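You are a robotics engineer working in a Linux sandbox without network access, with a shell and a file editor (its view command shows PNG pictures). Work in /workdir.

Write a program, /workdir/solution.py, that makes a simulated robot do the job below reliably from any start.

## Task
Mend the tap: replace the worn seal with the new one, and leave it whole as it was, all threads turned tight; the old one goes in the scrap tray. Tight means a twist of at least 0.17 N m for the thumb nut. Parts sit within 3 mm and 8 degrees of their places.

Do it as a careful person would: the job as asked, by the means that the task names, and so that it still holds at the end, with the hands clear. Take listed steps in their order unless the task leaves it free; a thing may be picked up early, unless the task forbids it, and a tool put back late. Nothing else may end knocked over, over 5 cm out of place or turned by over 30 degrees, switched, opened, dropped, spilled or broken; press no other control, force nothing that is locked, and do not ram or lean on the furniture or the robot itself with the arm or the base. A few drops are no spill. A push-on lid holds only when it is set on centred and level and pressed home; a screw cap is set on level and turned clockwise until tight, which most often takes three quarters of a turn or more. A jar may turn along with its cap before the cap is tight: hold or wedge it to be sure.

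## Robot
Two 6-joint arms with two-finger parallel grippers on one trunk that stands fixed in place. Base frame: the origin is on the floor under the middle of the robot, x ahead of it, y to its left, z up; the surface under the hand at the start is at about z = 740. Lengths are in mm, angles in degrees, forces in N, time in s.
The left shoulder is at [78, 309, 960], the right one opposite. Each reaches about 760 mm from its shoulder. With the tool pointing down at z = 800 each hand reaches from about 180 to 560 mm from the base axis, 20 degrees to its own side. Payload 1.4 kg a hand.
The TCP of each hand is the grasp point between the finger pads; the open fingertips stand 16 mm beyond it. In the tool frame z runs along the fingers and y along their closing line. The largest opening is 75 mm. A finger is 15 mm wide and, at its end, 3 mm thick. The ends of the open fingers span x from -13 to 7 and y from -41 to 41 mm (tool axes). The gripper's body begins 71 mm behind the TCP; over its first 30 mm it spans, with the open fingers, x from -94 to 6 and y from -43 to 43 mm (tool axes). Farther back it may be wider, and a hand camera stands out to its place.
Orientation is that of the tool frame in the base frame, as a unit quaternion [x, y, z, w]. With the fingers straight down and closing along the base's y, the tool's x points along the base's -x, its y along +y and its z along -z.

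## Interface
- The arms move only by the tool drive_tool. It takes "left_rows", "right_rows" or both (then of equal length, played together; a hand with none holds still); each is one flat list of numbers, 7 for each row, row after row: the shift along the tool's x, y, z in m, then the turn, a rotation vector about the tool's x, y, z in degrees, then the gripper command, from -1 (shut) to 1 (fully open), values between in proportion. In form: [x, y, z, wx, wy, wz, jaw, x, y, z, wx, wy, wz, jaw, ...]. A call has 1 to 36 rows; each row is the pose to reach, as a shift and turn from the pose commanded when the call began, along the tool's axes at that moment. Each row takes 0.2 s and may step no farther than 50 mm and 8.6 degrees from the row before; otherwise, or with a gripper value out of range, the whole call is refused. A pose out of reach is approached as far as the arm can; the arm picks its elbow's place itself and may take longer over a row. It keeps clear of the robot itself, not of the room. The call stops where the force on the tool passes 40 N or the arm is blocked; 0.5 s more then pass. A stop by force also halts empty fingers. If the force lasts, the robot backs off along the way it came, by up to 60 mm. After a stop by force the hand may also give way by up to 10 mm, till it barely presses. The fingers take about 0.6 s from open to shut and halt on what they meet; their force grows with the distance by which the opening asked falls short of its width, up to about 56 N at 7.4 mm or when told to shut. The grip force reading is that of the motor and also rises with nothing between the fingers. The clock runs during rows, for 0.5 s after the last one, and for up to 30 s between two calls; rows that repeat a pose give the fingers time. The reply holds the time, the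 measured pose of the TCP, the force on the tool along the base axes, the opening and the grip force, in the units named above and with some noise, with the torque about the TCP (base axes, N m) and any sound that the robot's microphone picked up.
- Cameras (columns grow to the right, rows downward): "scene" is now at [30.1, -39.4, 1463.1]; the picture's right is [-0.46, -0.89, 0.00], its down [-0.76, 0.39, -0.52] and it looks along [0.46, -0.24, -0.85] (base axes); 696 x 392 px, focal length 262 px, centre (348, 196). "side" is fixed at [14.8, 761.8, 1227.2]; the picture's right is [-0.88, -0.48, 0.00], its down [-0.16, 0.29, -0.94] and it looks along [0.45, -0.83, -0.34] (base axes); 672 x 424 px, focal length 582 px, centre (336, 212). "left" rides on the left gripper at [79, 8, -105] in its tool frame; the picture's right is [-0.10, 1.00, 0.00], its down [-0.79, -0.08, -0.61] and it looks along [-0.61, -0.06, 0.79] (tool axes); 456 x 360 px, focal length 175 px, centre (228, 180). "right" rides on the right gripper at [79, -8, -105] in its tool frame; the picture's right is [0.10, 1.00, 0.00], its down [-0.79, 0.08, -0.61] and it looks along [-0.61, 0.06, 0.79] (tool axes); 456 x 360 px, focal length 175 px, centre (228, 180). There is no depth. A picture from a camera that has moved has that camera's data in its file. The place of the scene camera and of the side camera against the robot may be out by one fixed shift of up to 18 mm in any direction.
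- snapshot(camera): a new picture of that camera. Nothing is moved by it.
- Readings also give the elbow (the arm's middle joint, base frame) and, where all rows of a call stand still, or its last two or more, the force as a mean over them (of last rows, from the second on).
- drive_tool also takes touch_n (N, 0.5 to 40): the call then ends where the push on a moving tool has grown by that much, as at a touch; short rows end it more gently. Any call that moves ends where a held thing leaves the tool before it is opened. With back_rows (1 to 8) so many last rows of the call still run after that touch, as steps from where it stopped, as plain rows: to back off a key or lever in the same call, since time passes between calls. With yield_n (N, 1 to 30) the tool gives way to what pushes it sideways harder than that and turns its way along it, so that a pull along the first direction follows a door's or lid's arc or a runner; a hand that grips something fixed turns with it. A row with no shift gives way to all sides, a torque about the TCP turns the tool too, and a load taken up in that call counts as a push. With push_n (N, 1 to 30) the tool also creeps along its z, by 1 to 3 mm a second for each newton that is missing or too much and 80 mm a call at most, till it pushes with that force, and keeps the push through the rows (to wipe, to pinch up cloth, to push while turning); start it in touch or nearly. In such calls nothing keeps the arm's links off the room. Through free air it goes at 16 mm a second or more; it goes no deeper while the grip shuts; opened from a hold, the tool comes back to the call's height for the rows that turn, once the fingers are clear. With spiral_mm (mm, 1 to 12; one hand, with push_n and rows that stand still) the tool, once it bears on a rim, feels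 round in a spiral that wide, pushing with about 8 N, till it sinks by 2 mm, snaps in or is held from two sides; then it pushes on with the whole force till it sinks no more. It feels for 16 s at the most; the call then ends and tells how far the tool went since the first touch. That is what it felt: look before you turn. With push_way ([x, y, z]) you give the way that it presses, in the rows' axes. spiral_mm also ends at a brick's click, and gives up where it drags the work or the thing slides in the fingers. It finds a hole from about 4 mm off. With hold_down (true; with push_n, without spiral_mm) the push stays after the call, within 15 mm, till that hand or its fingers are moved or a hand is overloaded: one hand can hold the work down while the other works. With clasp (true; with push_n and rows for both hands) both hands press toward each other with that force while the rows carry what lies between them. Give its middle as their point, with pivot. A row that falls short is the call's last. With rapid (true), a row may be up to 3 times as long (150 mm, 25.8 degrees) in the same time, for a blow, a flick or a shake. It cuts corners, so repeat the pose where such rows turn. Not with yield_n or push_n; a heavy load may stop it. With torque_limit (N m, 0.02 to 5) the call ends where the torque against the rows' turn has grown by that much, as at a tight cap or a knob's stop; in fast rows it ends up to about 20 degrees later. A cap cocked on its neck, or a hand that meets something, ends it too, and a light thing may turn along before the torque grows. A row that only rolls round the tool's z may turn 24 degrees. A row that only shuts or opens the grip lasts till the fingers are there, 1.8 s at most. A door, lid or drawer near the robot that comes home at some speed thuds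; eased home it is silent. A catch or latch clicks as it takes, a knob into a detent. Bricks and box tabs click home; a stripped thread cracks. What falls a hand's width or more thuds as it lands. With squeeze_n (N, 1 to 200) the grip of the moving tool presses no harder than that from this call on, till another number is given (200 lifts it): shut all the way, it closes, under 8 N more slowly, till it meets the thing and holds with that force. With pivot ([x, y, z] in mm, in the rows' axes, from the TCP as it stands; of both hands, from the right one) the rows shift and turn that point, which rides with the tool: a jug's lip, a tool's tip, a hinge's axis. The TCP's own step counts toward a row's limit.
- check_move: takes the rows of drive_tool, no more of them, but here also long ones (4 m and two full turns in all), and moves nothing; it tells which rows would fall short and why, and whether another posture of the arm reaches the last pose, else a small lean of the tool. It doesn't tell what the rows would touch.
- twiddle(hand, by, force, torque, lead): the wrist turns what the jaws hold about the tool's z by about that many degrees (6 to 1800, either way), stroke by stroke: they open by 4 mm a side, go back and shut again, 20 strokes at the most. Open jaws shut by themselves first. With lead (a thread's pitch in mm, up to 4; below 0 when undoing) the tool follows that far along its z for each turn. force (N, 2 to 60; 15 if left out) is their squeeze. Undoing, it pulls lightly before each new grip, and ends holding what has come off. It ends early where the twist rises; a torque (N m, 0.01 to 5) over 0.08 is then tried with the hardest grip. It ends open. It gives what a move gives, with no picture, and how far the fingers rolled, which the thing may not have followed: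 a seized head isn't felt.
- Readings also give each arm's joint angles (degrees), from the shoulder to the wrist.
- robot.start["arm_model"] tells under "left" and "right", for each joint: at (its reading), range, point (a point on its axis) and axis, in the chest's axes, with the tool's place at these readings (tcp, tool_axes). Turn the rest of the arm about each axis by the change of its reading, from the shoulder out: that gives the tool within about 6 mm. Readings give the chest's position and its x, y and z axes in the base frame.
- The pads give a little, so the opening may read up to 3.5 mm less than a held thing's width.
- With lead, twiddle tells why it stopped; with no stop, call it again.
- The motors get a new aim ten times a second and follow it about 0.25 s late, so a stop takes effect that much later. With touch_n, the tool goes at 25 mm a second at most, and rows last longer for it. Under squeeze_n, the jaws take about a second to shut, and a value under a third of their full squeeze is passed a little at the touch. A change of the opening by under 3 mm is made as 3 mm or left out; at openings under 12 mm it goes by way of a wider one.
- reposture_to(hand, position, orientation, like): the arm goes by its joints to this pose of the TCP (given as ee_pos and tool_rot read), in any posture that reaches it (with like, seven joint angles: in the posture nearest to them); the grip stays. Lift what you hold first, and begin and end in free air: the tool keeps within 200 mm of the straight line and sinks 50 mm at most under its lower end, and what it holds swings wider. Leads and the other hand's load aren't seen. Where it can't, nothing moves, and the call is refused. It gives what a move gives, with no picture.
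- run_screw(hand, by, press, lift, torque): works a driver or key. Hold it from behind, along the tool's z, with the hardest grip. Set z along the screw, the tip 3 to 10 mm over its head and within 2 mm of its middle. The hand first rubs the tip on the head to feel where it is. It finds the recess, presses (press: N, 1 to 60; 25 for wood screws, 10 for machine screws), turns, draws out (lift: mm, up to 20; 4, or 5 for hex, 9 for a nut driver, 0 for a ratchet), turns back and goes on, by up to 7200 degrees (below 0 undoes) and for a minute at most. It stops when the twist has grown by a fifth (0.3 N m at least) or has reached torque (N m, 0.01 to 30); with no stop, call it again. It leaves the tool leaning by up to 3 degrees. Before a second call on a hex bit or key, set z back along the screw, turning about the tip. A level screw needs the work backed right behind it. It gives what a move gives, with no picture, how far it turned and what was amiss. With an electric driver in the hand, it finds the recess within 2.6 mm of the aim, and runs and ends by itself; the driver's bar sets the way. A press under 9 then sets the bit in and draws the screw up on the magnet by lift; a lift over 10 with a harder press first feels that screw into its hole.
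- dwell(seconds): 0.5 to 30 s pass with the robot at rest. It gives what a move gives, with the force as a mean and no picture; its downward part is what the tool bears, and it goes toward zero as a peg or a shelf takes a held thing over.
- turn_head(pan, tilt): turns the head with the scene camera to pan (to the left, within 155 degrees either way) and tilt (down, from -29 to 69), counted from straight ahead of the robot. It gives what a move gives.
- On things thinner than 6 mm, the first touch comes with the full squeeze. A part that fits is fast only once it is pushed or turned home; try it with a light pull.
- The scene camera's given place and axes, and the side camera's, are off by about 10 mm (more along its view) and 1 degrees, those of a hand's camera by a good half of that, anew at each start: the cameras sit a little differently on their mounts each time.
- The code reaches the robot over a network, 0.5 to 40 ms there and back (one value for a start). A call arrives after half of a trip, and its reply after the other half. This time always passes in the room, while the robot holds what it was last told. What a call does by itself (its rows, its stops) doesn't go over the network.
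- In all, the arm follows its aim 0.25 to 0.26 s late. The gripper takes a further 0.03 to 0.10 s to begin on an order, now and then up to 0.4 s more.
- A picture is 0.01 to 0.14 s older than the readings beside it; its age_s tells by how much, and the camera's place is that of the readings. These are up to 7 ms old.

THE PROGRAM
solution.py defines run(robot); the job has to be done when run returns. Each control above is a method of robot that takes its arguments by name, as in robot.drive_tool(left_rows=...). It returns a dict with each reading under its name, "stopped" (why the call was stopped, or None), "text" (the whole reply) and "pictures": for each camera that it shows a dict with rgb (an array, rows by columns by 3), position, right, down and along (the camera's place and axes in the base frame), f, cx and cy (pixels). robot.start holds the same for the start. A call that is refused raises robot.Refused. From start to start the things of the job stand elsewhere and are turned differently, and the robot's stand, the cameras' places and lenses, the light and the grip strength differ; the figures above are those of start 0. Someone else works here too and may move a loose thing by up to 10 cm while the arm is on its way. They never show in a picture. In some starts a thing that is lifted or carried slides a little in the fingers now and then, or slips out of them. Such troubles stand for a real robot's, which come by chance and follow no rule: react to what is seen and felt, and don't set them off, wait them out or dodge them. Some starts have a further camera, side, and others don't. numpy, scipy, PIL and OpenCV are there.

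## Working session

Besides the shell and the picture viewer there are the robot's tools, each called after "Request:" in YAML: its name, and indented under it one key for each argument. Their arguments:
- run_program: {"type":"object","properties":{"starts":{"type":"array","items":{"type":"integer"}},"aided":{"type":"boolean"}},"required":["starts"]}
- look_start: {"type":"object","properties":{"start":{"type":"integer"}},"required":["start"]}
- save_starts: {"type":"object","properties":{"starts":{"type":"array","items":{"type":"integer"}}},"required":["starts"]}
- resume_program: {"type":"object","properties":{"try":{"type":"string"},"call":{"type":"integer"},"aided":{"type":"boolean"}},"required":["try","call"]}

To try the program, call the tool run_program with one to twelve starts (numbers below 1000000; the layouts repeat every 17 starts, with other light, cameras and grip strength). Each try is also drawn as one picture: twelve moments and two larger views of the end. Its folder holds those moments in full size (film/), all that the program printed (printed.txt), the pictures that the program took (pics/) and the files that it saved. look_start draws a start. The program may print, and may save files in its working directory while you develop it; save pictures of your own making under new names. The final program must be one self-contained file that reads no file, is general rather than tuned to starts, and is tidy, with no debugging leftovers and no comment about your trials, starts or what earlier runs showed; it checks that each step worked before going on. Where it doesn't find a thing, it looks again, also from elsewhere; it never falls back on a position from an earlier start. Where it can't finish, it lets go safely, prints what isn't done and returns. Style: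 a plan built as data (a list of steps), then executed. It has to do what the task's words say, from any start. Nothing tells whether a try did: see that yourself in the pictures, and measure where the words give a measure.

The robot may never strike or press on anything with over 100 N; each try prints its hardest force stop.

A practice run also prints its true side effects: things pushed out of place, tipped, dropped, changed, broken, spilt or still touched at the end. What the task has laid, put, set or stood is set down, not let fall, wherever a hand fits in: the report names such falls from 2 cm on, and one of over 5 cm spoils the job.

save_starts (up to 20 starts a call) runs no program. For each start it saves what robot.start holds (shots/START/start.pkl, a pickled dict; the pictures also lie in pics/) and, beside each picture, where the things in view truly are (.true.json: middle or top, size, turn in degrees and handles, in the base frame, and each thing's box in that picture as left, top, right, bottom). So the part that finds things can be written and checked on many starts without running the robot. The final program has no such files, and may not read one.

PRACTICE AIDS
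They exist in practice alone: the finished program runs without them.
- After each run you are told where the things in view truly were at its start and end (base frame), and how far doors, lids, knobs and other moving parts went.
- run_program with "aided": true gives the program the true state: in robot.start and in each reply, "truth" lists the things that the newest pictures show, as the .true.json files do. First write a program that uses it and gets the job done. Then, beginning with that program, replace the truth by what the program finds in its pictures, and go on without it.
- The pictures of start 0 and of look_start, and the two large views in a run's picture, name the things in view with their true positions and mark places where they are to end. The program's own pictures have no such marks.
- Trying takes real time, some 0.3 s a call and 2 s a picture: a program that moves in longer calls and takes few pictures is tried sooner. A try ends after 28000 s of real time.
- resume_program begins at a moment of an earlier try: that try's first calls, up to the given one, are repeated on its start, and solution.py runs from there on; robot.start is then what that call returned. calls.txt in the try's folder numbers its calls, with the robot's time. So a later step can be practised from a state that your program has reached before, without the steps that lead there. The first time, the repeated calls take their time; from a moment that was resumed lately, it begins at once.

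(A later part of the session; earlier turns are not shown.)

```bash
cd /workdir && cat src/d_arm.py
```

```text
# ---------------------------------------------------------------- arms

PLAY = np.array([0.18, 0.08, 0.03, 0.02, 0.07, 0.07])  # how far each link trails its motor's reading
FRICTION = np.array([0.32, 1.15, 0.75, 0.65, 0.6, 0.55]) + PLAY  # how far each link trails its command
SLIP = np.array([0.12, 0.16, 0.2, 0.2, 0.12, 0.15])  # how unevenly each joint comes to rest
STIFFNESS = np.array([80.0, 50, 100, 9.5, 8.5, 10])  # N m a radian
LAG = np.array([0, 0, 0, 0.6, 0.6, 0.6])  # by how many rows the wrist follows later than the arm
SHOULDER = np.eye(6)[1]
WIDEST = 75.0


class Arm:
    """One arm: its kinematics, and moves in the board's frame that lead each joint by its friction."""

    def __init__(self, rig, side, index):
        start = rig.robot.start
        model = start['arm_model'][side]
        chest = pose(start['chest position'], np.transpose(start['chest axes']))
        self.rig, self.robot, self.side = rig, rig.robot, side
        self.sign = 1 if side == 'left' else -1
        self.errors = slice(6 * index, 6 * index + 6)
        self.used = [i for i, (low, high) in enumerate(model['range']) if high > low]
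        self.zero = np.array(model['at'])[self.used]
        self.limits = np.array(model['range'])[self.used]
        self.pivots = apply(chest, np.array(model['point'])[self.used])
        axes = np.array(model['axis'])[self.used] @ chest[:3, :3].T
        self.axes = axes / norm(axes)[:, None]
        tool_axes = Rotation.from_matrix(np.transpose(model['tool_axes'])).as_matrix()
        self.home = chest @ pose(model['tcp'], tool_axes) @ PADS
        self.q, self.slack = np.array(start[side + '_joint angles'], float)[self.used], np.zeros(6)
        self.note(start)
        self.command = self.forward(self.q)[0]
        self.mount_read = inv(Picture(start['pictures'][side]).read) @ self.forward(self.q)[0]
        self.mount = self.mount_read
        self.trail = np.c_[np.zeros(6), FRICTION, np.ones(6)]  # each joint's sag, friction and give under load
        self.trail_spread = np.array([np.diag([0.4, 0.25 * f, 0.25]) ** 2 for f in FRICTION])
        self.way, self.turned = np.zeros(6), self.q
        self.load = 0.0
        self.jaw = WIDEST
        self.travel = np.zeros(6)

    # ---- kinematics in the base frame

    def forward(self, q):
        """The hand's pose at these joint angles, and its nudge for a degree of each joint."""
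        T, axes, pivots = np.eye(4), [], []
        for axis, pivot, angle in zip(self.axes, self.pivots, q - self.zero):
            axes.append(T[:3, :3] @ axis)
            pivots.append(apply(T, pivot))
            R = rot(axis * angle)
            T = T @ pose(pivot - R @ pivot, R)
        T = T @ self.home
        return T, np.c_[np.radians(np.cross(axes, T[:3, 3] - pivots)), axes].T

    def inverse(self, goal, q):
        """The joint angles near q that reach the goal, or None."""
        for _ in range(40):
            T, J = self.forward(q)
            miss = gap(goal, T)
            if norm(miss) < 0.02:
                inside = (q > self.limits[:, 0] + 3) & (q < self.limits[:, 1] - 3)
                return q if inside.all() and q[2] > 22 else None
            step = np.linalg.solve(J.T @ J + 1e-3 * np.eye(6), J.T @ miss)
            q = q + step * min(1, 15 / np.abs(step).max())
        return None

    def read(self, motors):
        self.q = np.clip(self.q, motors - PLAY, motors + PLAY)
        self.slack = self.q - motors

    def note(self, reply):
        q = np.array(reply[self.side + '_joint angles'], float)[self.used]
        T, J = self.forward(q)
        tcp = (T @ inv(PADS))[:3, 3]
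        fine = J[:3].T @ np.linalg.solve(J[:3] @ J[:3].T + 10 * np.eye(3), reply[self.side + '_ee_pos'] - tcp)
        self.read(q + fine)
        self.opening = float(reply[self.side + '_opening'])
        self.force = np.array(reply[self.side + '_force'], float)
        self.torque = np.array(reply[self.side + '_torque'], float)

    # ---- poses in the board's frame

    @property
    def error(self):
        return self.rig.state[self.errors]

    def pose_at(self, q):
        return inv(self.rig.board) @ self.forward(q + self.error)[0]

    @property
    def pose(self):
        return self.pose_at(self.q)

    def joints(self, T, near=None):
        """The readings at which the hand truly is at T, or None."""
        near = np.array([-self.heading(T), 35, 80, 35, 90, 0]) if near is None else near + self.error
        q = self.inverse(self.rig.board @ T, near)
        return None if q is None else q - self.error

    def reaches(self, *poses):
        """Whether the hand gets to all these poses with the elbow well bent."""
        return all(q is not None and q[2] > 38 for q in map(self.joints, poses))

    def offset(self, T):
        return T[:2, 3] - apply(inv(self.rig.board), self.pivots[0])[:2]

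    def heading(self, T):
        """The direction from the arm's base to a pose."""
        return np.degrees(np.arctan2(*self.offset(T)[::-1]))

    # ---- moves

    def burden(self, q, way):
        """For each joint, what its sag, its friction and its give are multiplied by."""
        torque = np.degrees(self.forward(q)[1][2]) / 1000 * self.load
        return np.c_[np.ones(6), way * np.ones(6), np.degrees(torque / STIFFNESS)]

    def drive(self, q, way):
        """The command that draws the joints to q, each coming this way."""
        return q + (self.burden(q, way) * self.trail).sum(1)

    def learn(self, command, moved):
        """Improve what is known of the joints from where they came to rest in free air."""
        surprise = np.clip(command - self.drive(self.q, self.way), -1, 1)
        for j in np.flatnonzero(moved):
            h, P = self.burden(self.q, self.way)[j], self.trail_spread[j]
            gain = P @ h / (h @ P @ h + SLIP[j] ** 2)
            self.trail[j] += gain * surprise[j]
            P -= np.outer(gain, h @ P)

    def send(self, commands, jaws, **options):
        """Play joint commands with these openings as rows."""
        rows, last, pace = [], self.command, 3 if options.get('rapid') else 1
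        for q, jaw in zip(commands, jaws):
            T = self.forward(q)[0]
            d = gap(T, last)
            pieces = int(max(norm(d[:3]) / 46, norm(d[3:]) / 8.5) / pace) + 1
            rows += [(nudge(last, d * (k + 1) / pieces), jaw) for k in range(pieces)]
            last = T
        for first in range(0, len(rows), 36):
            frame, numbers = PADS @ inv(self.command), []
            for T, jaw in rows[first:first + 36]:
                step = frame @ T @ inv(PADS)
                numbers += [*(step[:3, 3] / 1000), *rotvec(step), 2 * jaw / WIDEST - 1]
            before = self.q
            reply = self.robot.drive_tool(**{self.side + '_rows': [float(x) for x in numbers]}, **options)
            self.note(reply)
            self.command, self.jaw = T, jaw
            self.travel += np.abs(self.q - before)
            self.trail_spread[:, 0, 0] += np.minimum(0.004 * norm(self.q - before), 0.25) ** 2
            if reply['stopped']:
                self.way = np.zeros(6)
                self.command = self.forward(self.drive(self.q, 0))[0]
                self.trail_spread[:, 0, 0] += 1
                raise Trouble(f"the {self.side} hand was stopped: {reply['stopped']}")

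    def reset(self, T):
        """Go by the joints to a pose in the base frame; from then on the commanded pose is known."""
        tcp = T @ inv(PADS)
        like = np.zeros(7)
        like[self.used] = self.q
        self.note(self.robot.reposture_to(hand=self.side, position=tcp[:3, 3].tolist(), like=like.tolist(),
                                          orientation=Rotation.from_matrix(tcp[:3, :3]).as_quat().tolist()))
        self.command, self.way = T, np.zeros(6)

    def route(self, poses, step, turn, since):
        """Joint angles along straight lines through the poses."""
        path, q = [], since
        for T in between([self.pose_at(since), *poses], step, turn):
            q = self.joints(T, q)
            if q is None:
                raise Trouble(f'the {self.side} hand cannot reach its goal')
            path.append(q)
        return path

    def lead(self, path, since):
        """The commands that draw the joints along a path against friction and lag, and then hold its end."""
        commands, at, around = [], since, [since, *path, path[-1]]
        for last, q, coming in zip(around, path, around[2:]):
            moves = np.abs(q - at) > 0.15
            way = np.where(moves, np.sign(q - at), self.way)
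            self.turned = np.where(way != self.way, at, self.turned)
            self.way, at = way, np.where(moves, q, at)
            commands.append(self.drive(q, way) + LAG * (coming - last) / 2)
        return commands + [self.drive(path[-1], self.way)]

    def move(self, *poses, step=25.0, turn=5.0, jaw=None, free=True):
        """Move through the poses, pausing at each; free tells that the hand ends in free air."""
        before, since, commands = self.q, self.q, []
        for path in self.legs(poses, step, turn):
            commands += self.lead(path, since)
            since = path[-1]
        commands.append(commands[-1])
        self.send(commands, [self.jaw if jaw is None else jaw] * len(commands))
        self.q = self.q - (self.way != 0) * (self.slack + self.way * PLAY)
        if free:
            self.learn(commands[-1], ((self.q - self.turned) * self.way > 0.4) & (np.abs(self.q - before) > 0.4))

    def legs(self, poses, step, turn):
        paths = []
        for T in poses:
            paths.append(self.route([T], step, turn, paths[-1][-1] if paths else self.q))
        return paths

    def swung(self, T, rise):
        """Where the hand gets from T when the shoulder alone lifts it by rise."""
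        q = self.joints(T, self.q)
        if q is None:
            raise Trouble(f'the {self.side} hand cannot reach its goal')
        return self.pose_at(q + SHOULDER * rise / self.forward(q)[1][2, 1])

    def dip(self, depth):
        """Lower the hand by the shoulder alone, which keeps it on a known line."""
        self.way = SHOULDER.copy()
        fall = -SHOULDER * depth / self.forward(self.q)[1][2, 1]
        self.send([self.drive(self.q + share * fall, self.way) for share in (0.25, 0.5, 0.75, 1, 1)], [self.jaw] * 5)

    def grip(self, jaw, **options):
        """Set the fingers while the joints rest in the middle of their friction."""
        self.way = np.zeros(6)
        self.send([self.drive(self.q, 0)] * 3, [self.jaw, jaw, jaw], **options)

    def settle(self, goal, within, height, yaw=2.0, point=(0, 0, 0), tries=6):
        """Bring a point of the hand to where it is at the goal, moving as few joints as will do."""
        scale = 1 / np.array([within, within, height, 1.2, 1.2, yaw])
        offset = pose(point)
        urge = np.zeros(6)
        for _ in range(tries):
            miss = gap(goal @ offset, self.pose @ offset) * scale
            if max(norm(miss[:2]), abs(miss[2]), norm(miss[3:5]), abs(miss[5])) < 1:
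                return True
            J = both(inv(self.rig.board)) @ self.forward(self.q + self.error)[1]
            J[:3] += np.radians(np.cross(J[3:].T, self.pose[:3, :3] @ offset[:3, 3])).T
            J *= scale[:, None]
            choices = []
            for joints in map(list, itertools.chain(*(itertools.combinations(range(6), n) for n in range(1, 7)))):
                step = np.zeros(6)
                step[joints] = np.linalg.lstsq(J[:, joints], miss, rcond=None)[0]
                cost = norm(miss - J @ step) ** 2 + np.sum((J * SLIP)[:, joints] ** 2)
                choices.append((cost, tuple(step)))
            step = np.array(min(choices)[1])
            before, way = self.q, np.sign(step)
            urge = np.where(way == self.way, urge, 0)
            self.way, self.turned = way, before
            command = self.drive(self.q + step + way * urge, way)
            self.send([command] * 3, [self.jaw] * 3)
            moved = (self.q - before) * way
            self.learn(command, moved > 0.25)
            urge = np.where((way != 0) & (moved < 0.08), urge + 0.2, 0)
        return False
```

```bash
cd /workdir && cat src/e_rig.py
```

```text
# ---------------------------------------------------------------- what is known

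@dataclass
class Kind:
    """How a sort of thing looks and how it is taken."""
    solids: list
    size: float  # its footprint in square mm
    turns: int  # after how many degrees it looks the same again; 0 if it is round
    tint: str = None  # the colour of its top
    point: tuple = (0, 0, 0)  # the point of it that comes between the pads
    pad: tuple = (0, 0, 0)  # the point of the hand that comes there
    floor: float = 0  # how far the fingertips stay above its underside
    sides: tuple = None  # the only headings from which it can be taken
    width: float = 0
    gape: float = 0
    squeeze: float = 200
    weight: float = 0

    @property
    def height(self):
        return max(solid.corners[:, 2].max() for solid in self.solids)

    def hold(self, yaw, tilt):
        """The hand's pose in the thing's frame."""
        hand = hand_pose(self.point, yaw, tilt) @ inv(pose(self.pad))
        lowest = apply(hand @ inv(PADS), [(x, 0, FINGER[0][0]) for x in FINGER[0][1:3]])[:, 2].min()
        return raised(hand, max(0, self.floor - lowest))


SEAL_GRIP = dict(pad=(1.7, 0, 7), floor=3.8, width=36, gape=50, squeeze=14)
KINDS = {
    'stand': Kind(STAND, 16500, 360),
    'tray': Kind(TRAY, 9000, 180),
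    'nut': Kind(NUT, 450, 0, 'brass', (0, 0, 11), floor=2.5, width=24, gape=42, squeeze=45, weight=0.4),
    'flange': Kind(FLANGE, 5000, 180, None, (0, 0, 38), width=18, gape=42, weight=3.0),
    'body': Kind(BODY, 3200, 360, None, (-5.5, 0, 18), sides=(90, -90), width=58, gape=WIDEST, weight=3.6),
    'new seal': Kind(NEW_SEAL, 750, 0, 'white', **SEAL_GRIP),
    'worn seal': Kind(WORN_SEAL, 750, 0, 'brass', **SEAL_GRIP),
}


class Part:
    """A loose thing. Its place is its pose in the frame of its holder: a hand, the stand or (None) the board.

    home is its pose in the whole tap, entry the height at which it meets the studs or its seat.
    """

    def __init__(self, name, kind, place, holder=None, home=None, entry=None):
        self.name, self.kind, self.solids = name, KINDS[kind], KINDS[kind].solids
        self.place, self.holder, self.home, self.entry = place, holder, home, entry

    @property
    def pose(self):
        return self.place if self.holder is None else self.holder.pose @ self.place

    def put(self, T, holder):
        self.place, self.holder = T if holder is None else inv(holder.pose) @ T, holder


class Rig:
    """The arms, the parts, and a Kalman filter over the joints' reading errors, the board and the stand."""

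    BOARD_AT, STAND_AT = slice(12, 16), slice(16, 19)

    def __init__(self, robot):
        self.robot = robot
        self.state = np.zeros(19)
        self.spread = np.diag(np.square(np.r_[np.tile([1.0, 2, 3, 3, 2, 2], 2), 12, 12, 10, 2, 1, 1, 0.5]))
        self.left, self.right = Arm(self, 'left', 0), Arm(self, 'right', 1)
        self.stand = Part('stand', 'stand', np.eye(4))
        parts = [self.stand, Part('tray', 'tray', flat(0, -265)),
                 Part('new seal', 'new seal', None, None, flat(0, 0, 46), 48.5)]
        parts += [Part(name, kind, home, self.stand, home, entry) for name, kind, home, entry in [
            ('worn seal', 'worn seal', flat(0, 0, 46), 48.5), ('body', 'body', flat(0, 0, 50), STUD_TOP),
            ('flange', 'flange', flat(0, 0, 84), STUD_TOP), ('left nut', 'nut', flat(*STUDS[0], 93), STUD_TOP),
            ('right nut', 'nut', flat(*STUDS[1], 93), STUD_TOP)]]
        self.parts = {part.name: part for part in parts}

    def believe(self, state):
        self.state = state
        x, y, yaw = state[self.STAND_AT]
        self.stand.place = flat(x, y, 0, yaw)

    @property
    def board(self):
        return flat(*self.state[self.BOARD_AT])

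    def view(self, arm):
        """The board's pose in the frame of a hand's camera."""
        return arm.mount @ inv(arm.pose)

    def others(self, *but):
        return [part for part in self.parts.values() if part not in but and part.place is not None]

    def things(self, view, *but):
        """What may hide something in a picture."""
        return ([(part.solids, view @ part.pose) for part in self.others(*but)]
                + [(fingers(arm.opening), view @ arm.pose) for arm in (self.left, self.right)])

    def snapshot(self, camera):
        return Picture(self.robot.snapshot(camera=camera)['pictures'][camera])

    def sight(self, pic, arm, part):
        """Correct the filter by the edges of the stand or (None) of the board."""
        def expected():
            return self.view(arm) if part is None else self.view(arm) @ part.pose

        guess, state, J = expected(), self.state, np.zeros((6, 19))
        for i in [*range(19)[arm.errors], *range(12, 19)]:
            self.believe(state + 0.01 * np.eye(19)[i])
            J[:, i] = gap(expected(), guess) / 0.01
        self.believe(state)
        spread = J @ self.spread @ J.T + np.diag([0.01] * 3 + [0.001] * 3)
        fit = Fit(pic, BOARD if part is None else part.solids, guess, spread, self.things(self.view(arm), part))
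        if fit.score > 0.5:
            kalman = self.spread @ J.T @ np.linalg.inv(spread)
            for _ in range(3):
                self.believe(self.state + kalman @ gap(fit.T, expected()))
            after = np.linalg.inv(np.linalg.inv(spread) + 0.3 * fit.gain)
            self.spread = self.spread - kalman @ (spread - after) @ kalman.T
        return fit

    def look(self, arm):
        """Take a picture with a hand's camera and learn from it where the hand truly is."""
        pic = self.snapshot(arm.side)
        arm.read(arm.inverse(pic.read @ arm.mount_read, arm.q))
        drift = np.minimum(0.02 * arm.travel, 0.6) + 0.1 * np.minimum(arm.travel + 0.5, 1.2)
        arm.travel = np.zeros(6)
        state, spread, trials = self.state, self.spread, []
        for doubt in (1, 3):
            self.believe(state)
            self.spread = spread.copy()
            self.spread[arm.errors, arm.errors] += np.diag((doubt * drift) ** 2)
            pic.fits = fits = [self.sight(pic, arm, part) for part in (None, self.stand)]
            score = sum(fit.score * fit.count for fit in fits) / max(sum(fit.count for fit in fits), 1)
            trials.append((score, self.state, self.spread))
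            if score > 0.7:
                break
        pic.score, state, self.spread = max(trials, key=lambda trial: trial[0])
        self.believe(state)
        return pic

    def calibrate(self, arm, pic):
        """Find where the fingers are in the camera's frame."""
        fit = Fit(pic, fingers(arm.opening), arm.mount_read, spread_of([4, 4, 4, 0.4, 0.4, 0.4], np.eye(3)))
        arm.mount = fit.T
        return fit

    def locate(self, part, pic, view, guess, spread):
        """Fit a part near a guess with this covariance, both in the board's frame; gives its pose and the score."""
        fit = Fit(pic, part.solids, view @ guess, both(view) @ spread @ both(view).T, self.things(view, part))
        T = inv(view) @ fit.T
        return T, fit.score * min(fit.count / 20, 1) * tinted(pic, part, fit.T)

    def patches(self, pic, view, *but):
        """Where the board is seen covered by something that is not known: the middle and the area of each patch."""
        grid = np.stack(np.mgrid[-126:127:3, -345:346:3, 0:1], -1)[:, :, 0].astype(float)
        P = apply(view, grid.reshape(-1, 3))
        seen = pic.shows(P)
        seen[seen] = unhidden(P[seen], self.things(view, *but), 1 + 1.5 * norm(view[:3, 3]) / pic.focal)
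        if seen.sum() < 500:
            return []
        green = greenness(pic.sample(pic.project(P).reshape(*grid.shape[:2], 2)))
        seen = seen.reshape(green.shape)
        count, labels = cv2.connectedComponents(np.uint8(seen & (green < 0.5 * np.median(green[seen]))))
        return [(grid[labels == k].mean(0), 9 * (labels == k).sum()) for k in range(1, count)]

    def search(self, part, pic, view):
        """Look all over the board for a part; gives its likeliest pose and the score."""
        kind, eye = part.kind, inv(view)[:3, 3]
        riders = [other for other in self.others() if other.holder is part]
        best = None, 0.0
        for middle, area in self.patches(pic, view, part, *riders):
            if 0.3 * kind.size < area < 12 * kind.size:
                x, y, _ = middle + (eye - middle) * 0.4 * min(kind.height, 30) / eye[2]
                doubt = 0.12 * np.sqrt(area) + 2
                spread = np.diag(np.square([doubt, doubt, 1, 0.2, 0.2, 12 if kind.turns else 0.01]))
                for yaw in range(0, kind.turns or 1, 30):
                    best = max(best, self.locate(part, pic, view, flat(x, y, 0, yaw), spread), key=lambda b: b[1])
        return best


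def greenness(rgb):
    return np.log((np.maximum(rgb[..., 1], 0) + 6) / (np.maximum(rgb[..., 0], 0) + 6))


def tinted(pic, part, T):
    """Whether the top of a round part at T in the camera's frame has its colour."""
    if part.kind.tint is None:
        return True
    ring = np.c_[disc(0.38 * part.kind.width), np.full(32, part.kind.height)]
    red, green, blue = np.median(pic.sample(pic.project(apply(T, ring))[None])[0], 0)
    return (red > 1.35 * blue) == (part.kind.tint == 'brass') and red > 0.75 * green and red > 35
```

```bash
cd /workdir && cat src/f_hands.py src/g_job.py
```

```text
# ---------------------------------------------------------------- taking and putting

CARRY = 118.0  # the height at which a part clears the studs


class Lost(Trouble):
    """A part is not where it was believed to be."""


class Hands(Rig):
    """Finding, taking, carrying and setting down."""

    # ---- finding

    def resting(self, arm):
        return hand_pose((290, arm.sign * 380, 970), 0, 10)

    def rest(self, arm):
        self.travel(arm, inv(self.board) @ self.resting(arm))

    def overview(self, pan=0, tilt=50):
        """A picture of the head camera, and the board's pose in that camera's frame."""
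        self.robot.turn_head(pan=pan, tilt=tilt)
        pic = self.snapshot('scene')
        rows, columns = np.nonzero((greenness(pic.image) > 0.25) & (pic.image[..., 1] > 1.1 * pic.image[..., 2]))
        rays = pic.ray(np.c_[columns, rows]) @ pic.read[:3, :3].T
        P = pic.read[:2, 3] + rays[:, :2] * (BENCH - pic.read[2, 3]) / np.minimum(rays[:, 2:], -0.01)
        P = P[(P[:, 0] > 100) & (norm(P) < 1000)]
        if len(P) < 3000:
            raise Trouble('the board is not in sight')
        P = P[(np.abs(P - np.median(P, 0)) < (220, 520)).all(1)]
        view = inv(pic.read) @ flat(*np.percentile(P, (1, 99), 0).mean(0), BENCH)
        fit = Fit(pic, BOARD, view, spread_of([20, 30, 12, 1, 1, 3], view))
        if fit.score < 0.5:
            raise Trouble('the board is not recognised')
        return pic, fit.T

    def settle_down(self, part, T):
        """Believe that a part stands level on the board at T."""
        if part is self.stand:
            self.state[self.STAND_AT] = *T[:2, 3], yaw_of(T)
            self.spread[self.STAND_AT] = self.spread[:, self.STAND_AT] = 0
            self.spread[self.STAND_AT, self.STAND_AT] = np.diag([25, 25, 9])
            self.believe(self.state)
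        else:
            part.put(flat(*T[:2, 3], 0, yaw_of(T)), None)

    def seek(self, part):
        """Look for a part all over the board: with the head, then with each hand from several places."""
        for arm in (self.left, self.right):
            self.rest(arm)
        T, score = self.search(part, *self.overview())
        if score > 0.6:
            return self.settle_down(part, T)
        for arm in (self.left, self.right):
            for x, y, yaw in ((-70, 190, 0), (-60, 150, -55), (-70, 270, 0), (-90, 40, 0)):
                hand = hand_pose((x, arm.sign * y, 170), arm.sign * yaw, 15)
                if arm.reaches(hand):
                    self.travel(arm, hand, WIDEST)
                    T, score = self.search(part, self.look(arm), self.view(arm))
                    if score > 0.6:
                        return self.settle_down(part, T)
            self.rest(arm)
        raise Trouble(f'the {part.name} is nowhere to be seen')

    def observe(self, part, arm, doubt):
        """Look at a part that is not in the hand; gives how far it is from where it was believed to be."""
        pic, before = self.look(arm), part.pose
        if pic.score < 0.45:
            raise Lost(self.stand)
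        if part.holder is not None:
            doubt = min(doubt, 0.7)
        spread = np.diag(np.square([doubt, doubt, 0.6, 0.2, 0.2, doubt if part.kind.turns else 0.01]))
        T, score = self.locate(part, pic, self.view(arm), before, spread)
        if score < 0.55 and part.holder is None:
            T, score = self.search(part, pic, self.view(arm))
            if score < 0.6:
                raise Lost(part)
        if score >= 0.55:
            part.put(flat(*T[:3, 3], yaw_of(T)), part.holder)
        return norm(gap(part.pose, before)[[0, 1, 5]])

    def inspect(self, part, slide=2.0, z=None):
        """See how a part lies in the fingers; z is the height of its underside, where it rests on something."""
        arm = part.holder
        self.check_hold(part)
        pic = self.look(arm)
        for doubt in (slide, 6.0):
            spread = spread_of([doubt, 0.7, doubt, 0.8, 1.5 * doubt, 0.8], arm.pose)
            spread[5, 5] += doubt ** 2 if part.kind.turns else 0
            lever = np.eye(6)
            lever[:3, 3:] = np.radians(np.cross(np.eye(3), part.pose[:3, 3] - arm.pose[:3, 3])).T
            spread, guess = lever @ spread @ lever.T, part.pose
            if z is not None:
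                gain = spread[2] / (spread[2, 2] + 0.1)
                guess, spread = nudge(guess, gain * (z - guess[2, 3])), spread - np.outer(gain, spread[2])
            T, score = self.locate(part, pic, self.view(arm), guess, spread)
            if score > 0.65:
                part.put(T, arm)
                return True
        return False

    def check_hold(self, part):
        if part.holder.opening < part.kind.width - 8:
            raise Lost(part)

    # ---- planning

    def holds(self, part, arms, tilts):
        """The ways to take a part where it is, the easiest first: an arm, and its hand's pose in the part's frame."""
        T, kind, options = part.pose, part.kind, []
        relief, cloud = Relief(self.others(part), 6), hand_cloud(kind.gape)
        for arm in arms:
            ahead = arm.heading(T) - yaw_of(T)
            for yaw, tilt in itertools.product(kind.sides or ahead + np.arange(-75, 76, 15), tilts):
                effort = abs(tilt - 20) / 10 + abs(wrapped(yaw - ahead)) / 40 + norm(arm.offset(T)) / 40
                options.append((effort, arm, kind.hold(yaw, tilt)))
        for _, arm, hold in sorted(options, key=lambda option: option[0]):
            if self.workable(arm, T, hold, relief, cloud):
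                yield arm, hold

    def workable(self, arm, T, hold, relief, cloud):
        """Whether the open hand has room round a part at T, and reaches it there and high above it."""
        hand = T @ hold
        return (abs(wrapped(yaw_of(hand) - arm.heading(hand))) < 100 and relief.room(apply(hand, cloud)) > 0.5
                and arm.reaches(hand, raised(hand, CARRY - T[2, 3])))

    def spots(self, part, near):
        """Free places on the board for a part, the best first."""
        points = np.vstack([solid.points[::4] for solid in part.solids])
        tight, wide = (Relief(self.others(part), margin) for margin in (18, 40))
        options = []
        for x, y in itertools.product(range(-90, 91, 15), range(-315, 316, 15)):
            for yaw in (0, 90, -90) if part.kind.turns else (0,):
                P = apply(flat(x, y, 0, yaw), points)
                if (np.abs(P[:, :2]) < (112, 332)).all() and not tight.under(P).any():
                    crowding = 120 * np.mean(wide.under(P) > 0)
                    options.append((norm(np.subtract((x, y), near)) + crowding + abs(yaw) / 3, (x, y, 0, yaw)))
        return [flat(*spot) for _, spot in sorted(options)]

    def plan(self, part, goals, arms=None, tilts=range(10, 41, 5), into=None):
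        """An arm, a hold and a goal for moving a part, or None; goals(arm) gives the poses to choose from."""
        relief, cloud = Relief(self.others(part, into), 6), hand_cloud(part.kind.gape)
        for arm, hold in itertools.islice(self.holds(part, arms or (self.left, self.right), tilts), 40):
            for goal in goals(arm):
                swing = arm.heading(goal) - yaw_of(goal @ hold)
                for yaw in [0] if part.kind.turns or into is self.stand else swing + np.array([0, 25, -25, 50, -50]):
                    if self.workable(arm, goal @ flat(0, 0, 0, yaw), hold, relief, cloud):
                        return arm, hold, goal @ flat(0, 0, 0, yaw)
        return None

    # ---- moving

    def load_of(self, arm):
        return next((part for part in self.parts.values() if part.holder is arm), None)

    def travel(self, arm, goal, jaw=None):
        """Go up, across and down to a pose, high enough to clear all that stands on the board."""
        start, load = arm.pose, self.load_of(arm)
        if norm(gap(goal, start)) < 15 and jaw is None:
            return arm.move(goal, step=8)
        cloud = np.vstack([hand_cloud(max(arm.opening, jaw or 0))]
                          + [apply(load.place, solid.points) for solid in (load.solids if load else [])])
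        aside = hand_pose((-90, arm.sign * 150, 0), -20 * arm.sign, 25)
        for margin, vias in itertools.product((12, 6), ([], [aside])):
            relief = Relief(self.others(load), margin)
            for z in np.arange(min(start[2, 3], goal[2, 3]), 240, 10):
                way = [raised(T, max(0, z - T[2, 3])) for T in (start, *vias, goal)]
                if all(relief.room(apply(T, cloud)) > 0.7 * margin for T in [way[0], *between(way, 10, 5)]):
                    try:
                        arm.legs([*way, goal], 25, 10)
                    except Trouble:
                        break
                    if z > start[2, 3] + 1:
                        arm.move(way[0], step=15)
                    return arm.move(*way[1:], *[goal][:int(z > goal[2, 3] + 1)], jaw=jaw)
        raise Trouble(f'the {arm.side} hand finds no free way')

    def call_up(self, arm):
        """Send the other hand out of the way."""
        other = self.right if arm is self.left else self.left
        if norm(gap(self.board @ other.pose, self.resting(other))[:3]) > 50:
            self.rest(other)

    def take(self, part, arm, hold):
        """Take hold of a part and lift it free; gives False, with nothing touched, if it is found to have moved."""
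        kind = part.kind
        self.call_up(arm)
        self.travel(arm, raised(part.pose @ hold, kind.height - hold[2, 3] + 28), kind.gape)
        if self.observe(part, arm, 6) > 15:
            return False
        arm.move(raised(part.pose @ hold, kind.height - hold[2, 3] + 14), step=10)
        if self.observe(part, arm, 2) > 8:
            return False
        arm.settle(raised(part.pose @ hold, kind.height - hold[2, 3] + 14), 2.5, 3)
        arm.move(raised(part.pose @ hold, 4), step=6, free=False)
        if self.observe(part, arm, 2) > 8:
            return False
        arm.settle(arm.swung(part.pose @ hold, 4), 1.0, 1.5)
        arm.settle(part.pose @ hold, 1.5, 0.9, tries=3)
        arm.grip(0, squeeze_n=kind.squeeze)
        if abs(arm.opening - kind.width + 2) > 5:
            raise Trouble(f'the fingers missed the {part.name}')
        mounted, z = part.holder is self.stand, part.pose[2, 3]
        part.put(part.pose, arm)
        part.place[1, 3] -= apply(part.place, kind.point)[1]
        self.inspect(part, 1.5, z)
        self.lift(part, part.entry + 10 if mounted else z + 20)
        return True

    def lift(self, part, z):
        """Draw a held part straight up to a height, pulling harder while it stays."""
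        arm = part.holder
        goal = raised(arm.pose, z - part.pose[2, 3])
        for pull in (0, 2, 4, 7, 10):
            arm.load = part.kind.weight + pull
            arm.move(goal, step=4, free=False)
            self.check_hold(part)
            if part.pose[2, 3] > z - 7:
                arm.load = part.kind.weight
                return arm.move(raised(goal, 4), step=4)
        raise Trouble(f'the {part.name} does not come free')

    def release(self, part, holder, jaw=None):
        """Let go of a part where it rests, and rise off it."""
        arm = part.holder
        arm.load = 0.0
        arm.grip(jaw or part.kind.gape)
        part.put(flat(*part.pose[:3, 3], yaw_of(part.pose)), holder)
        arm.move(raised(arm.pose, part.pose[2, 3] + part.kind.height + 18 - arm.pose[2, 3]), step=8)

    def set_down(self, part, goal):
        """Carry a held part to a level pose, lower it till it rests and let go."""
        arm = part.holder
        self.inspect(part)
        self.travel(arm, raised(goal, 20) @ inv(part.place))
        self.inspect(part)
        arm.move(raised(goal, 5) @ inv(part.place), step=5, free=False)
        arm.load = 0.0
        arm.move(raised(goal, -2.5) @ inv(part.place), step=2.5, free=False)
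        self.check_hold(part)
        self.release(part, None)
        part.place[2, 3] = goal[2, 3]


# ---------------------------------------------------------------- the job

BENCH = 752.0  # about the height of the board's top, which is then measured
TRAY_FLOOR = 4.0
PITCH = 1.0
THREAD_START = 99.2  # the height at which a nut begins to grip its thread
NUT_GAPE = 34.0


class Thread:
    """Turning a nut on its stud, a quarter turn at a stroke, with the hand of that side."""

    def __init__(self, rig, nut):
        self.rig, self.nut = rig, nut
        self.arm = rig.left if nut.home[1, 3] > 0 else rig.right
        self.low, self.high = (-75, 15) if self.arm is rig.left else (-15, 75)
        for self.tilt in range(20, 46, 2):
            if self.arm.reaches(*(self.hand(yaw, z) for yaw in np.linspace(self.low, self.high, 3) for z in (93, 125))):
                return
        raise Trouble(f'the {nut.name} is out of reach')

    def hand(self, yaw, z=None):
        """The hand's pose on the nut, when that is at height z."""
        z = self.nut.place[2, 3] if z is None else z
        return self.rig.stand.pose @ flat(*self.nut.home[:2, 3], z) @ self.nut.kind.hold(yaw, self.tilt)

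    def measure(self, doubt=1.0):
        """Look how high the nut is on its stud."""
        rig, nut = self.rig, self.nut
        pic = rig.look(self.arm)
        if pic.score < 0.45:
            raise Lost(rig.stand)
        T, score = rig.locate(nut, pic, rig.view(self.arm), nut.pose, np.diag(np.square([0.3, 0.3, doubt, 0.1, 0.1, 0.01])))
        if score > 0.5:
            nut.place = flat(*nut.home[:2, 3], T[2, 3])
        return score > 0.5

    def approach(self, yaw):
        """Bring the open fingers round the nut."""
        self.rig.call_up(self.arm)
        self.rig.travel(self.arm, raised(self.hand(yaw), 28), NUT_GAPE)
        self.measure(2.0)
        self.arm.settle(raised(self.hand(yaw), 22), 2.0, 4)
        self.arm.move(self.hand(yaw), step=6, free=False)
        self.centre(yaw)

    def centre(self, yaw):
        self.measure()
        self.arm.settle(self.hand(yaw), 1.5, 1.5, 4)

    def play(self, legs, **options):
        """Play legs of (opening, from yaw, to yaw, lift) in one call: the fingers are set, then the hand turns."""
        arm, since, commands, jaws = self.arm, self.arm.q, [], []
        for jaw, start, end, lift in legs:
            arc = np.linspace(0, 1, int(abs(end - start) / 11.3) + 2)[1:]
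            path = arm.route([raised(self.hand(start + s * (end - start)), lift * s ** 3) for s in arc], 30, 30, since)
            leg = [commands[-1] if commands else arm.drive(since, 0)] + arm.lead(path, since)
            commands, jaws, since = commands + leg, jaws + [jaw] * len(leg), path[-1]
        arm.send(commands + commands[-1:], jaws + jaws[-1:], rapid=True, **options)

    def advance(self, degrees):
        self.nut.place[2, 3] = np.clip(self.nut.place[2, 3] + PITCH * degrees / 360, self.nut.home[2, 3], THREAD_START)

    def undo(self):
        """Turn the nut off; each stroke ends in a light pull, which lifts it once it is free."""
        arm, low, high = self.arm, self.low, self.high
        self.approach(low)
        back = []
        for stroke in range(1, 49):
            self.play(back + [(0, low, high, 9)], squeeze_n=200)
            self.advance(90)
            if gap(arm.pose, self.hand(high))[2] > 4.5:
                arm.move(raised(self.hand(high), 24), step=5, free=False)
                if gap(arm.pose, self.hand(high))[2] > 15 and arm.opening > 18:
                    self.nut.put(arm.pose @ inv(self.nut.kind.hold(high, self.tilt)), arm)
                    arm.load = self.nut.kind.weight
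                    return
                arm.move(self.hand(high), step=5, free=False)
            back = [(0, high, high, 0), (NUT_GAPE, high, low, 0)]
            if stroke % 6 == 1:
                self.play(back)
                self.centre(low)
                back = []
        raise Trouble(f'the {self.nut.name} does not come off')


class Mender(Hands):
    """The steps of the job."""

    def survey(self, _):
        for arm in (self.left, self.right):
            arm.reset(self.resting(arm))
        pic, view = self.overview()
        board = pic.read @ view
        self.state[self.BOARD_AT] = *board[:3, 3], yaw_of(board)
        T, score = self.search(self.parts['new seal'], pic, view)
        if score > 0.5:
            self.settle_down(self.parts['new seal'], T)
        for arm in (self.right, self.left):
            self.call_up(arm)
            arm.move(hand_pose((-90, arm.sign * 180, 100), -15 * arm.sign, 8), step=40, turn=8)
            self.calibrate(arm, self.snapshot(arm.side))
            self.look(arm)

    def parking(self, part):
        spots = {arm: self.spots(part, (-30, 130 * arm.sign))[:25] for arm in (self.left, self.right)}
        return spots.get

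    def unscrew(self, nut):
        thread = Thread(self, nut)
        thread.undo()
        arm, hold = thread.arm, inv(nut.place)
        relief, cloud = Relief(self.others(nut), 6), hand_cloud(nut.kind.gape)
        for spot, swing in itertools.product(self.parking(nut)(arm), (0, 25, -25)):
            goal = spot @ flat(0, 0, 0, arm.heading(spot) - yaw_of(hold) + swing)
            if self.workable(arm, goal, hold, relief, cloud):
                self.set_down(nut, goal)
                return self.observe(nut, arm, 4)
        raise Trouble(f'there is no room for the {nut.name}')

    def fetch(self, part, goals, **options):
        """Take a part in such a way that it can be put at one of the goals; gives that goal, or None."""
        for _ in range(4):
            plan = self.plan(part, goals(), **options)
            if plan is None:
                return None
            if self.take(part, *plan[:2]):
                return plan[2]
        raise Lost(part)

    def park(self, part):
        goal = self.fetch(part, lambda: self.parking(part))
        if goal is None:
            raise Trouble(f'there is no room for the {part.name}')
        arm = part.holder
        self.set_down(part, goal)
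        self.observe(part, arm, 4)

    def scrap(self, part):
        tray = self.parts['tray']
        goal = self.fetch(part, lambda: lambda arm: [raised(tray.pose, TRAY_FLOOR)], into=tray)
        if goal is None:
            raise Trouble('relay')
        self.set_down(part, goal)

    def insert(self, part, goal, sink):
        """Set a held part on the studs or in its seat; goal is its pose there, in the stand's frame."""
        arm = part.holder

        def hand(z, shift=(0, 0)):
            return self.stand.pose @ flat(*(goal[:2, 3] + shift), z, yaw_of(goal)) @ inv(part.place)

        self.inspect(part)
        self.travel(arm, hand(part.entry + 14))
        for attempt in range(10):
            shift = 0.4 * attempt ** 0.7 * np.array([np.cos(2.4 * attempt), np.sin(2.4 * attempt)])
            for _ in range(4):
                self.inspect(part, 1.0)
                before = arm.pose
                aimed = arm.settle(arm.swung(hand(part.entry, shift), 4), 0.5, 1.5, 0.5 if part.kind.turns else 3, part.place[:3, 3])
                if aimed and norm(gap(arm.pose, before)[:3]) < 3:
                    break
            arm.dip(part.pose[2, 3] - part.entry + 7)
            self.inspect(part, 1.0)
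            if part.pose[2, 3] < part.entry - sink:
                return hand
            self.inspect(part, 1.0, part.entry)
            arm.move(arm.swung(arm.pose, 6), step=4, free=False)
        raise Trouble(f'the {part.name} does not go on')

    def mount(self, part):
        turns = (0,) if part.kind.turns == 360 else (0, 180) if part.kind.turns else range(0, 360, 15)
        goal = self.fetch(part, lambda: lambda arm: [self.stand.pose @ part.home @ flat(0, 0, 0, yaw) for yaw in sorted(turns, key=lambda t: abs(wrapped(t)))], into=self.stand)
        if goal is None:
            raise Trouble('relay')
        arm = part.holder
        hand = self.insert(part, inv(self.stand.pose) @ goal, min(2.5, 0.5 * (part.entry - part.home[2, 3])))
        arm.move(hand(part.home[2, 3] + 2), step=3, free=False)
        arm.load = -1.0
        arm.move(hand(part.home[2, 3] - 2), step=2, free=False)
        self.inspect(part, 1.0)
        self.release(part, self.stand)
        self.observe(part, arm, 1)


PLAN = [
    ('survey', None),
    ('unscrew', 'left nut'),
    ('unscrew', 'right nut'),
    ('park', 'flange'),
    ('park', 'body'),
    ('scrap', 'worn seal'),
    ('mount', 'new seal'),
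    ('mount', 'body'),
    ('mount', 'flange'),
]


def run(robot):
    mender = Mender(robot)
    for action, name in PLAN:
        getattr(mender, action)(mender.parts.get(name))
```

```bash
cd /workdir && cat dev/hooks.py && cat dev/t10.py dev/load.py dev/show.py dev/zoom.py build.sh dev/blob.sh
```

```text
# ======== dev hooks
import pickle, time, base64, traceback
np.set_printoptions(suppress=True, linewidth=220, precision=2)
LOG, RAW = [], []
class Spy:
    def __init__(s, robot): s.r = robot; s.start = robot.start; s.Refused = robot.Refused; s.last = robot.start; s.truth = robot.start.get('truth'); s.n = 0; s.time = robot.start.get('time', 0)
    def __getattr__(s, name):
        f = getattr(s.r, name)
        def call(**kw):
            r = f(**kw); s.n += 1
            if name != 'snapshot': s.last = r; s.time = r.get('time', s.time)
            if 'truth' in r: s.truth = r['truth']
            if r.get('stopped'): print('   STOPPED', s.n, r['stopped'])
            for l in r['text'].split('\n'):
                if name != 'snapshot' and not l.startswith(('time', 'left', 'right', 'chest', 'head')): print('   TEXT', s.n, l)
            return r
        return call
def say(rig, *a): print(f'[{rig.robot.n} {rig.robot.time:.0f}s]', *a)
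TRUE = {'left nut': 'thumb nut', 'right nut': 'thumb nut', 'flange': 'nozzle flange', 'body': 'valve body', 'stand': 'tap stand', 'tray': 'scrap tray'}
def true_of(rig, part, T):
    c = [t for t in rig.robot.truth or [] if t['name'] == TRUE.get(part.name, part.name)]
    b = [t for t in (rig.robot.truth or []) + (rig.robot.start.get('truth') or []) if t['name'] == 'green parts board']
    if not c or not b or T is None: return ''
    mid = {'body': (-5.5, -16, 17), 'flange': (0, 0, 29), 'stand': (0, 0, 52), 'tray': (0, 0, 14)}.get(part.name, (0, 0, 8 if 'nut' in part.name else 6))
    d = min(((np.array(t['centre']) - b[0]['centre'] - (0, 0, 6) - apply(T, mid), t) for t in c), key=lambda x: norm(x[0]))
    return f"true-est {d[0].round(1)} yaw {d[1]['yaw'] + 90:.0f} tilt {d[1]['tilt']}"
def wrap(cls, name, after):
    f = getattr(cls, name)
    def g(self, *a, **k):
        pre = self.pose if isinstance(self, Arm) else a[0].pose if a and isinstance(a[0], Arm) else None
        n0 = getattr(self, 'robot', None) and self.robot.n
        r = f(self, *a, **k); after(self, r, pre, n0, *a, **k); return r
    setattr(cls, name, g)
def keep(rig, side, pic, view, tag):
    arm = getattr(rig, side, rig.left)
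    LOG.append(dict(tag=tag, n=rig.robot.n, side=side, rgb=pic.rgb, read=pic.read, focal=pic.focal, centre=pic.centre, view=view, mount=arm.mount, opening=arm.opening, q=arm.q.copy(), state=rig.state.copy(),
                    parts={k: p.pose.copy() for k, p in rig.parts.items() if p.place is not None}, truth=rig.robot.truth, hands={a.side: (a.pose, a.opening) for a in (rig.left, rig.right)}))
def on_look(rig, pic, pre, n0, arm):
    keep(rig, arm.side, pic, rig.view(arm), STEP[0])
    say(rig, f'look#{len(LOG) - 1}', arm.side[0], 'jump', gap(arm.pose, pre)[:3].round(1), [(round(float(f.score), 2), f.count) for f in pic.fits], 'stand', rig.state[16:].round(1))
def on_locate(rig, r, pre, n0, part, pic, view, guess, spread):
    if sys._getframe(2).f_code.co_name == 'search': return
    T, score = r
    if LOG and LOG[-1]['rgb'] is pic.rgb: LOG[-1]['parts'][part.name] = T
    say(rig, '  ', part.name, T[:3, 3].round(1), rotvec(T).round(1), 'moved', gap(T, guess)[:3].round(1), 'score', round(score, 2), true_of(rig, part, T))
def on_search(rig, r, pre, n0, part, pic, view): say(rig, 'SEARCH', part.name, r[0] is not None and r[0][:3, 3].round(1), round(r[1], 2), true_of(rig, part, r[0]))
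def on_settle(arm, r, pre, n0, goal, within, height, yaw=2, point=(0, 0, 0), **k):
    o = pose(point); say(arm.rig, '   settle', r, arm.robot.n - n0, 'from', gap(pre @ o, goal @ o)[:3].round(1), 'to', gap(arm.pose @ o, goal @ o).round(1))
def on_move(arm, r, pre, n0, *poses, **k): say(arm.rig, '   move', arm.side[0], poses[-1][:3, 3].round(0), 'miss', gap(arm.pose, poses[-1]).round(1), 'F', arm.force, 'load', arm.load)
def on_send(arm, r, pre, n0, commands, jaws, **o):
    RAW.append(dict(side=arm.side, n=arm.robot.n, cmds=np.array(commands), q=arm.q.copy(), way=arm.way.copy(), force=arm.force, torque=arm.torque, opening=arm.opening, trail=arm.trail.copy(), load=arm.load, pose=arm.pose))
def on_play(th, r, pre, n0, legs, **o):
    a = th.arm; say(th.rig, '   stroke', gap(a.pose, th.hand(legs[-1][2])).round(1), a.opening, a.robot.last[a.side + '_grip_force'], 'Tz', a.torque[2], 'z', round(th.nut.place[2, 3], 1))
def on_plan(rig, r, pre, n0, part, *a, **k): say(rig, 'PLAN', part.name, r and (r[0].side, 'yaw', round(yaw_of(part.pose @ r[1])), 'tilt', round(180 - lean_of(r[1])), 'goal', r[2][:3, 3], round(yaw_of(r[2])), 'hand yaw', round(yaw_of(r[2] @ r[1]))))
import sys
STEP = ['']
wrap(Rig, 'look', on_look); wrap(Rig, 'locate', on_locate); wrap(Rig, 'search', on_search); wrap(Arm, 'settle', on_settle); wrap(Arm, 'move', on_move); wrap(Arm, 'send', on_send); wrap(Thread, 'play', on_play); wrap(Hands, 'plan', on_plan)
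wrap(Arm, 'grip', lambda arm, r, pre, n0, jaw, **k: say(arm.rig, '   grip', jaw, arm.opening, arm.robot.last[arm.side + '_grip_force'], 'shift', gap(arm.pose, pre)[:3].round(1)))
wrap(Arm, 'dip', lambda arm, r, pre, n0, d: say(arm.rig, '   DIP', round(d, 1), gap(arm.pose, pre).round(1), 'F', arm.force))
wrap(Rig, 'calibrate', lambda rig, f, pre, n0, arm, pic: (keep(rig, arm.side, pic, rig.view(arm), 'cal'), say(rig, 'mount', gap(inv(arm.mount_read) @ arm.mount, np.eye(4)), round(f.score, 2))))
wrap(Hands, 'overview', lambda rig, r, pre, n0, *a, **k: (keep(rig, 'scene', r[0], r[1], 'overview'), say(rig, 'overview', (r[0].read @ r[1])[:3, 3], rotvec(r[0].read @ r[1]))))
def checkpoint(rig, k):
    S = dict(k=k, state=rig.state, spread=rig.spread, n=rig.robot.n, arms={a.side: {k: v for k, v in vars(a).items() if k not in ('rig', 'robot')} for a in (rig.left, rig.right)},
             parts={k: dict(place=p.place, holder=p.holder and getattr(p.holder, 'side', 'stand')) for k, p in rig.parts.items()}, start={k: v for k, v in rig.robot.start.items()if k != 'pictures'})
    pickle.dump(S, open(f'ck_{k}.pkl', 'wb'))
def restore(spy):
    S = pickle.loads(base64.b64decode(BLOB)); Arm0 = Arm.__init__
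    def init(a, rig, side, index): vars(a).update(S['arms'][side]); a.rig, a.robot = rig, rig.robot
    Arm.__init__ = init; spy.start = S['start']; rig = Mender(spy); spy.n = S['n']; rig.spread = S['spread']; rig.believe(S['state'])
    for k, d in S['parts'].items():
        if k != 'stand': rig.parts[k].place, rig.parts[k].holder = d['place'], d['holder'] and getattr(rig, d['holder'])
    return rig, S['k']
def run(robot):
    spy = Spy(robot); t0 = time.time()
    rig, first = restore(spy) if 'BLOB' in globals() else (Mender(spy), 0)
    try:
        for k, (action, name) in list(enumerate(PLAN))[first:globals().get('LAST', 99)]:
            checkpoint(rig, k); STEP[0] = f'{action} {name}'; say(rig, '=====', k, action, name, 'real', round(time.time() - t0))
            rig.attempt(action, name) if hasattr(rig, 'attempt') else getattr(rig, action)(rig.parts.get(name))
        checkpoint(rig, k + 1)
        if 'extra' in globals(): extra(rig)
    except Exception: print(traceback.format_exc()[-700:])
    finally:
        pickle.dump(LOG, open('log.pkl', 'wb')); pickle.dump(RAW, open('raw.pkl', 'wb')); say(rig, 'END real', round(time.time() - t0)); print('.' * 3000)
from load import *
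import time
class R:
    def __init__(s, start): s.start = start
    def turn_head(s, **k): pass
    def snapshot(s, camera): return s.start
for k in range(17):
    st = pickle.load(open(f'/workdir/shots/{k}/start.pkl', 'rb')); m = Mender(R(st))
    import json
    tr = {}
    for f in glob.glob(f'/workdir/shots/{k}/pics/*.true.json'):
        j = json.load(open(f)); j = j['things'] if isinstance(j, dict) and 'things' in j else j
        for t in j: tr[t['name']] = t
    c = np.array(tr['green parts board']['centre'])
    try:
        pic, view = m.overview(); b = pic.read @ view; m.state[12:16] = *b[:3, 3], yaw_of(b); T, sc = m.search(m.parts['new seal'], pic, view)
        print(k, (b[:3, 3] - c - (0, 0, 6)).round(), rotvec(b).round(1), round(sc, 2), T is not None and (T[:2, 3] - np.array(tr['new seal']['centre'])[:2] + c[:2]).round(), end=' | ')
    except Trouble as e: print(k, e, end=' | ')
    m.state[12:16] = c[0], c[1], 752, 0
    m.parts['new seal'].put(flat(*(np.array(tr['new seal']['centre']) - c)[:2]), None)
    t0 = time.time(); out = []
    for n in ('left nut', 'right nut'):
        th = Thread(m, m.parts[n]); sp = m.parking(m.parts[n])(th.arm)[0]; m.parts[n].put(sp, None); out.append(f'{th.tilt} {sp[:2, 3].astype(int)}')
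    def sh(part, r):
        if r is None: out.append(part.name + ' NONE'); return
        out.append(f"{part.name[:4]} {r[0].side[0]} y{yaw_of(part.pose @ r[1]):.0f} t{180 - lean_of(r[1]):.0f} {r[2][:2, 3].round().astype(int)}/{yaw_of(r[2]):.0f}")
    for n in ('flange', 'body'):
        p = m.parts[n]; r = m.plan(p, m.parking(p)); sh(p, r)
        if r: p.put(r[2], None)
    p = m.parts['worn seal']; r = m.plan(p, lambda a: [raised(m.parts['tray'].pose, 4)], into=m.parts['tray']); sh(p, r)
    print(' ; '.join(out), f'{time.time() - t0:.0f}s')
import glob, pickle, sys, os
exec(''.join(open(f).read() for f in sorted(glob.glob('/workdir/src/[a-z]_*.py'))))
from PIL import Image
np.set_printoptions(suppress=True, linewidth=200, precision=2)
def getlog(n):
    n, _, k = str(n).partition('_')
    return pickle.load(open(glob.glob(f'/workdir/runs/{int(n):03d}_' + (f'start{k}' if k else '*') + '/log.pkl')[0], 'rb'))
def topic(e):
    p = Picture(dict(rgb=e['rgb'], f=e['focal'], cx=e['centre'][0] + .5, cy=e['centre'][1] + .5, position=e['read'][:3, 3], right=e['read'][:3, 0], down=e['read'][:3, 1], along=e['read'][:3, 2]))
    return p
def draw(pic, es, scale=3, crop=None, label='', flip=True, gain=1.0):
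    im = cv2.resize(np.clip(pic.rgb * gain, 0, 255).astype(np.uint8), None, fx=scale, fy=scale, interpolation=cv2.INTER_CUBIC)
    for e, col in zip(es, [(255, 0, 255), (0, 255, 255), (255, 255, 0), (255, 128, 0), (0, 0, 255)] * 3):
        for u in e['uv']:
            x, y = np.rint((u + .5) * scale - .5).astype(int); k = 2 if scale > 2 else 1; im[max(y, 0):y + k, max(x, 0):x + k] = col
    if crop: im = im[crop[1] * scale:crop[3] * scale, crop[0] * scale:crop[2] * scale]
    im = np.ascontiguousarray(im[::-1, ::-1] if flip else im)
    cv2.putText(im, label, (4, 14), cv2.FONT_HERSHEY_SIMPLEX, 0.5, (255, 255, 0), 1)
    return im
def grid(ims, cols, out='/workdir/pics/m.png'):
    ims = list(ims)
    while len(ims) % cols: ims.append(np.zeros_like(ims[0]))
    Image.fromarray(np.vstack([np.hstack(ims[i:i + cols]) for i in range(0, len(ims), cols)])).save(out)
def solids_of(k): return KINDS['nut' if 'nut' in k else k].solids
def overlay(e):
    pic = topic(e); v = e['view']
    G = [(BOARD, v)] + [(solids_of(k), v @ T) for k, T in e['parts'].items() if T is not None] + [(fingers(o), v @ T) for T, o in e['hands'].values()]
    return [outline(pic, g[0], g[1], [h for h in G if h is not g]) for g in G]
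# show.py run cols scale crop overlay(0/1) idx...
from load import *
log = getlog(sys.argv[1]); cols = int(sys.argv[2]); scale = int(sys.argv[3]); crop = tuple(map(int, sys.argv[4].split(','))); ov = int(sys.argv[5])
if len(sys.argv) == 6: print([(i, e['n'], e['tag']) for i, e in enumerate(log)])
else: grid([draw(topic(e), overlay(e) if ov else [], scale, crop, f"{i} n{e['n']} {e['tag']}", flip=e['side'] != 'scene') for i in map(int, sys.argv[6:]) for e in [log[i]]], cols)
# zoom.py run cols px halfwidth_mm x,y,z overlay idx...
from load import *
def zoom(e, P, half, px, es=(), label=''):
    pic = topic(e); C = apply(e['view'], P); uv = pic.project(C); r = half * pic.focal / C[2]; k = px / (2 * r)
    M = np.array([[-k, 0, px / 2 + k * uv[0]], [0, -k, px / 2 + k * uv[1]]])
    im = cv2.warpAffine(pic.rgb, M, (px, px), flags=cv2.INTER_CUBIC)
    for ed, col in zip(es, [(255, 0, 255), (0, 255, 255), (255, 255, 0), (255, 128, 0), (0, 0, 255)] * 3):
        for u in ed['uv']:
            x, y = np.rint(M @ np.r_[u, 1]).astype(int)
            if 0 <= x < px and 0 <= y < px: im[y:y + 2, x:x + 2] = col
    cv2.putText(im, label, (4, 14), cv2.FONT_HERSHEY_SIMPLEX, 0.5, (255, 255, 0), 1)
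    return im
if __name__ == '__main__':
    log = getlog(sys.argv[1]); cols, px, half = map(int, sys.argv[2:5]); ov = int(sys.argv[6])
    def at(e): return e['parts'][sys.argv[5]][:3, 3] + (0, 0, 8) if sys.argv[5] in e['parts'] else np.array(sys.argv[5].split(','), float)
    grid([zoom(e, at(e), half, px, overlay(e) if ov else [], f"{i} n{e['n']} {e['tag']}") for i in map(int, sys.argv[7:]) for e in [log[i]]], cols)
#!/bin/bash
# usage: build.sh extra files...
cd /workdir; cat src/[a-z]_*.py "$@" > solution.py; python3 -m py_compile solution.py
#!/bin/bash
# blob.sh runs/NNN/ck_x.pkl -> dev/blob.py
echo "BLOB = '$(base64 -w0 $1)'" > /workdir/dev/blob.py
python3 -c "import pickle;print('call', pickle.load(open('$1','rb'))['n'])"
```

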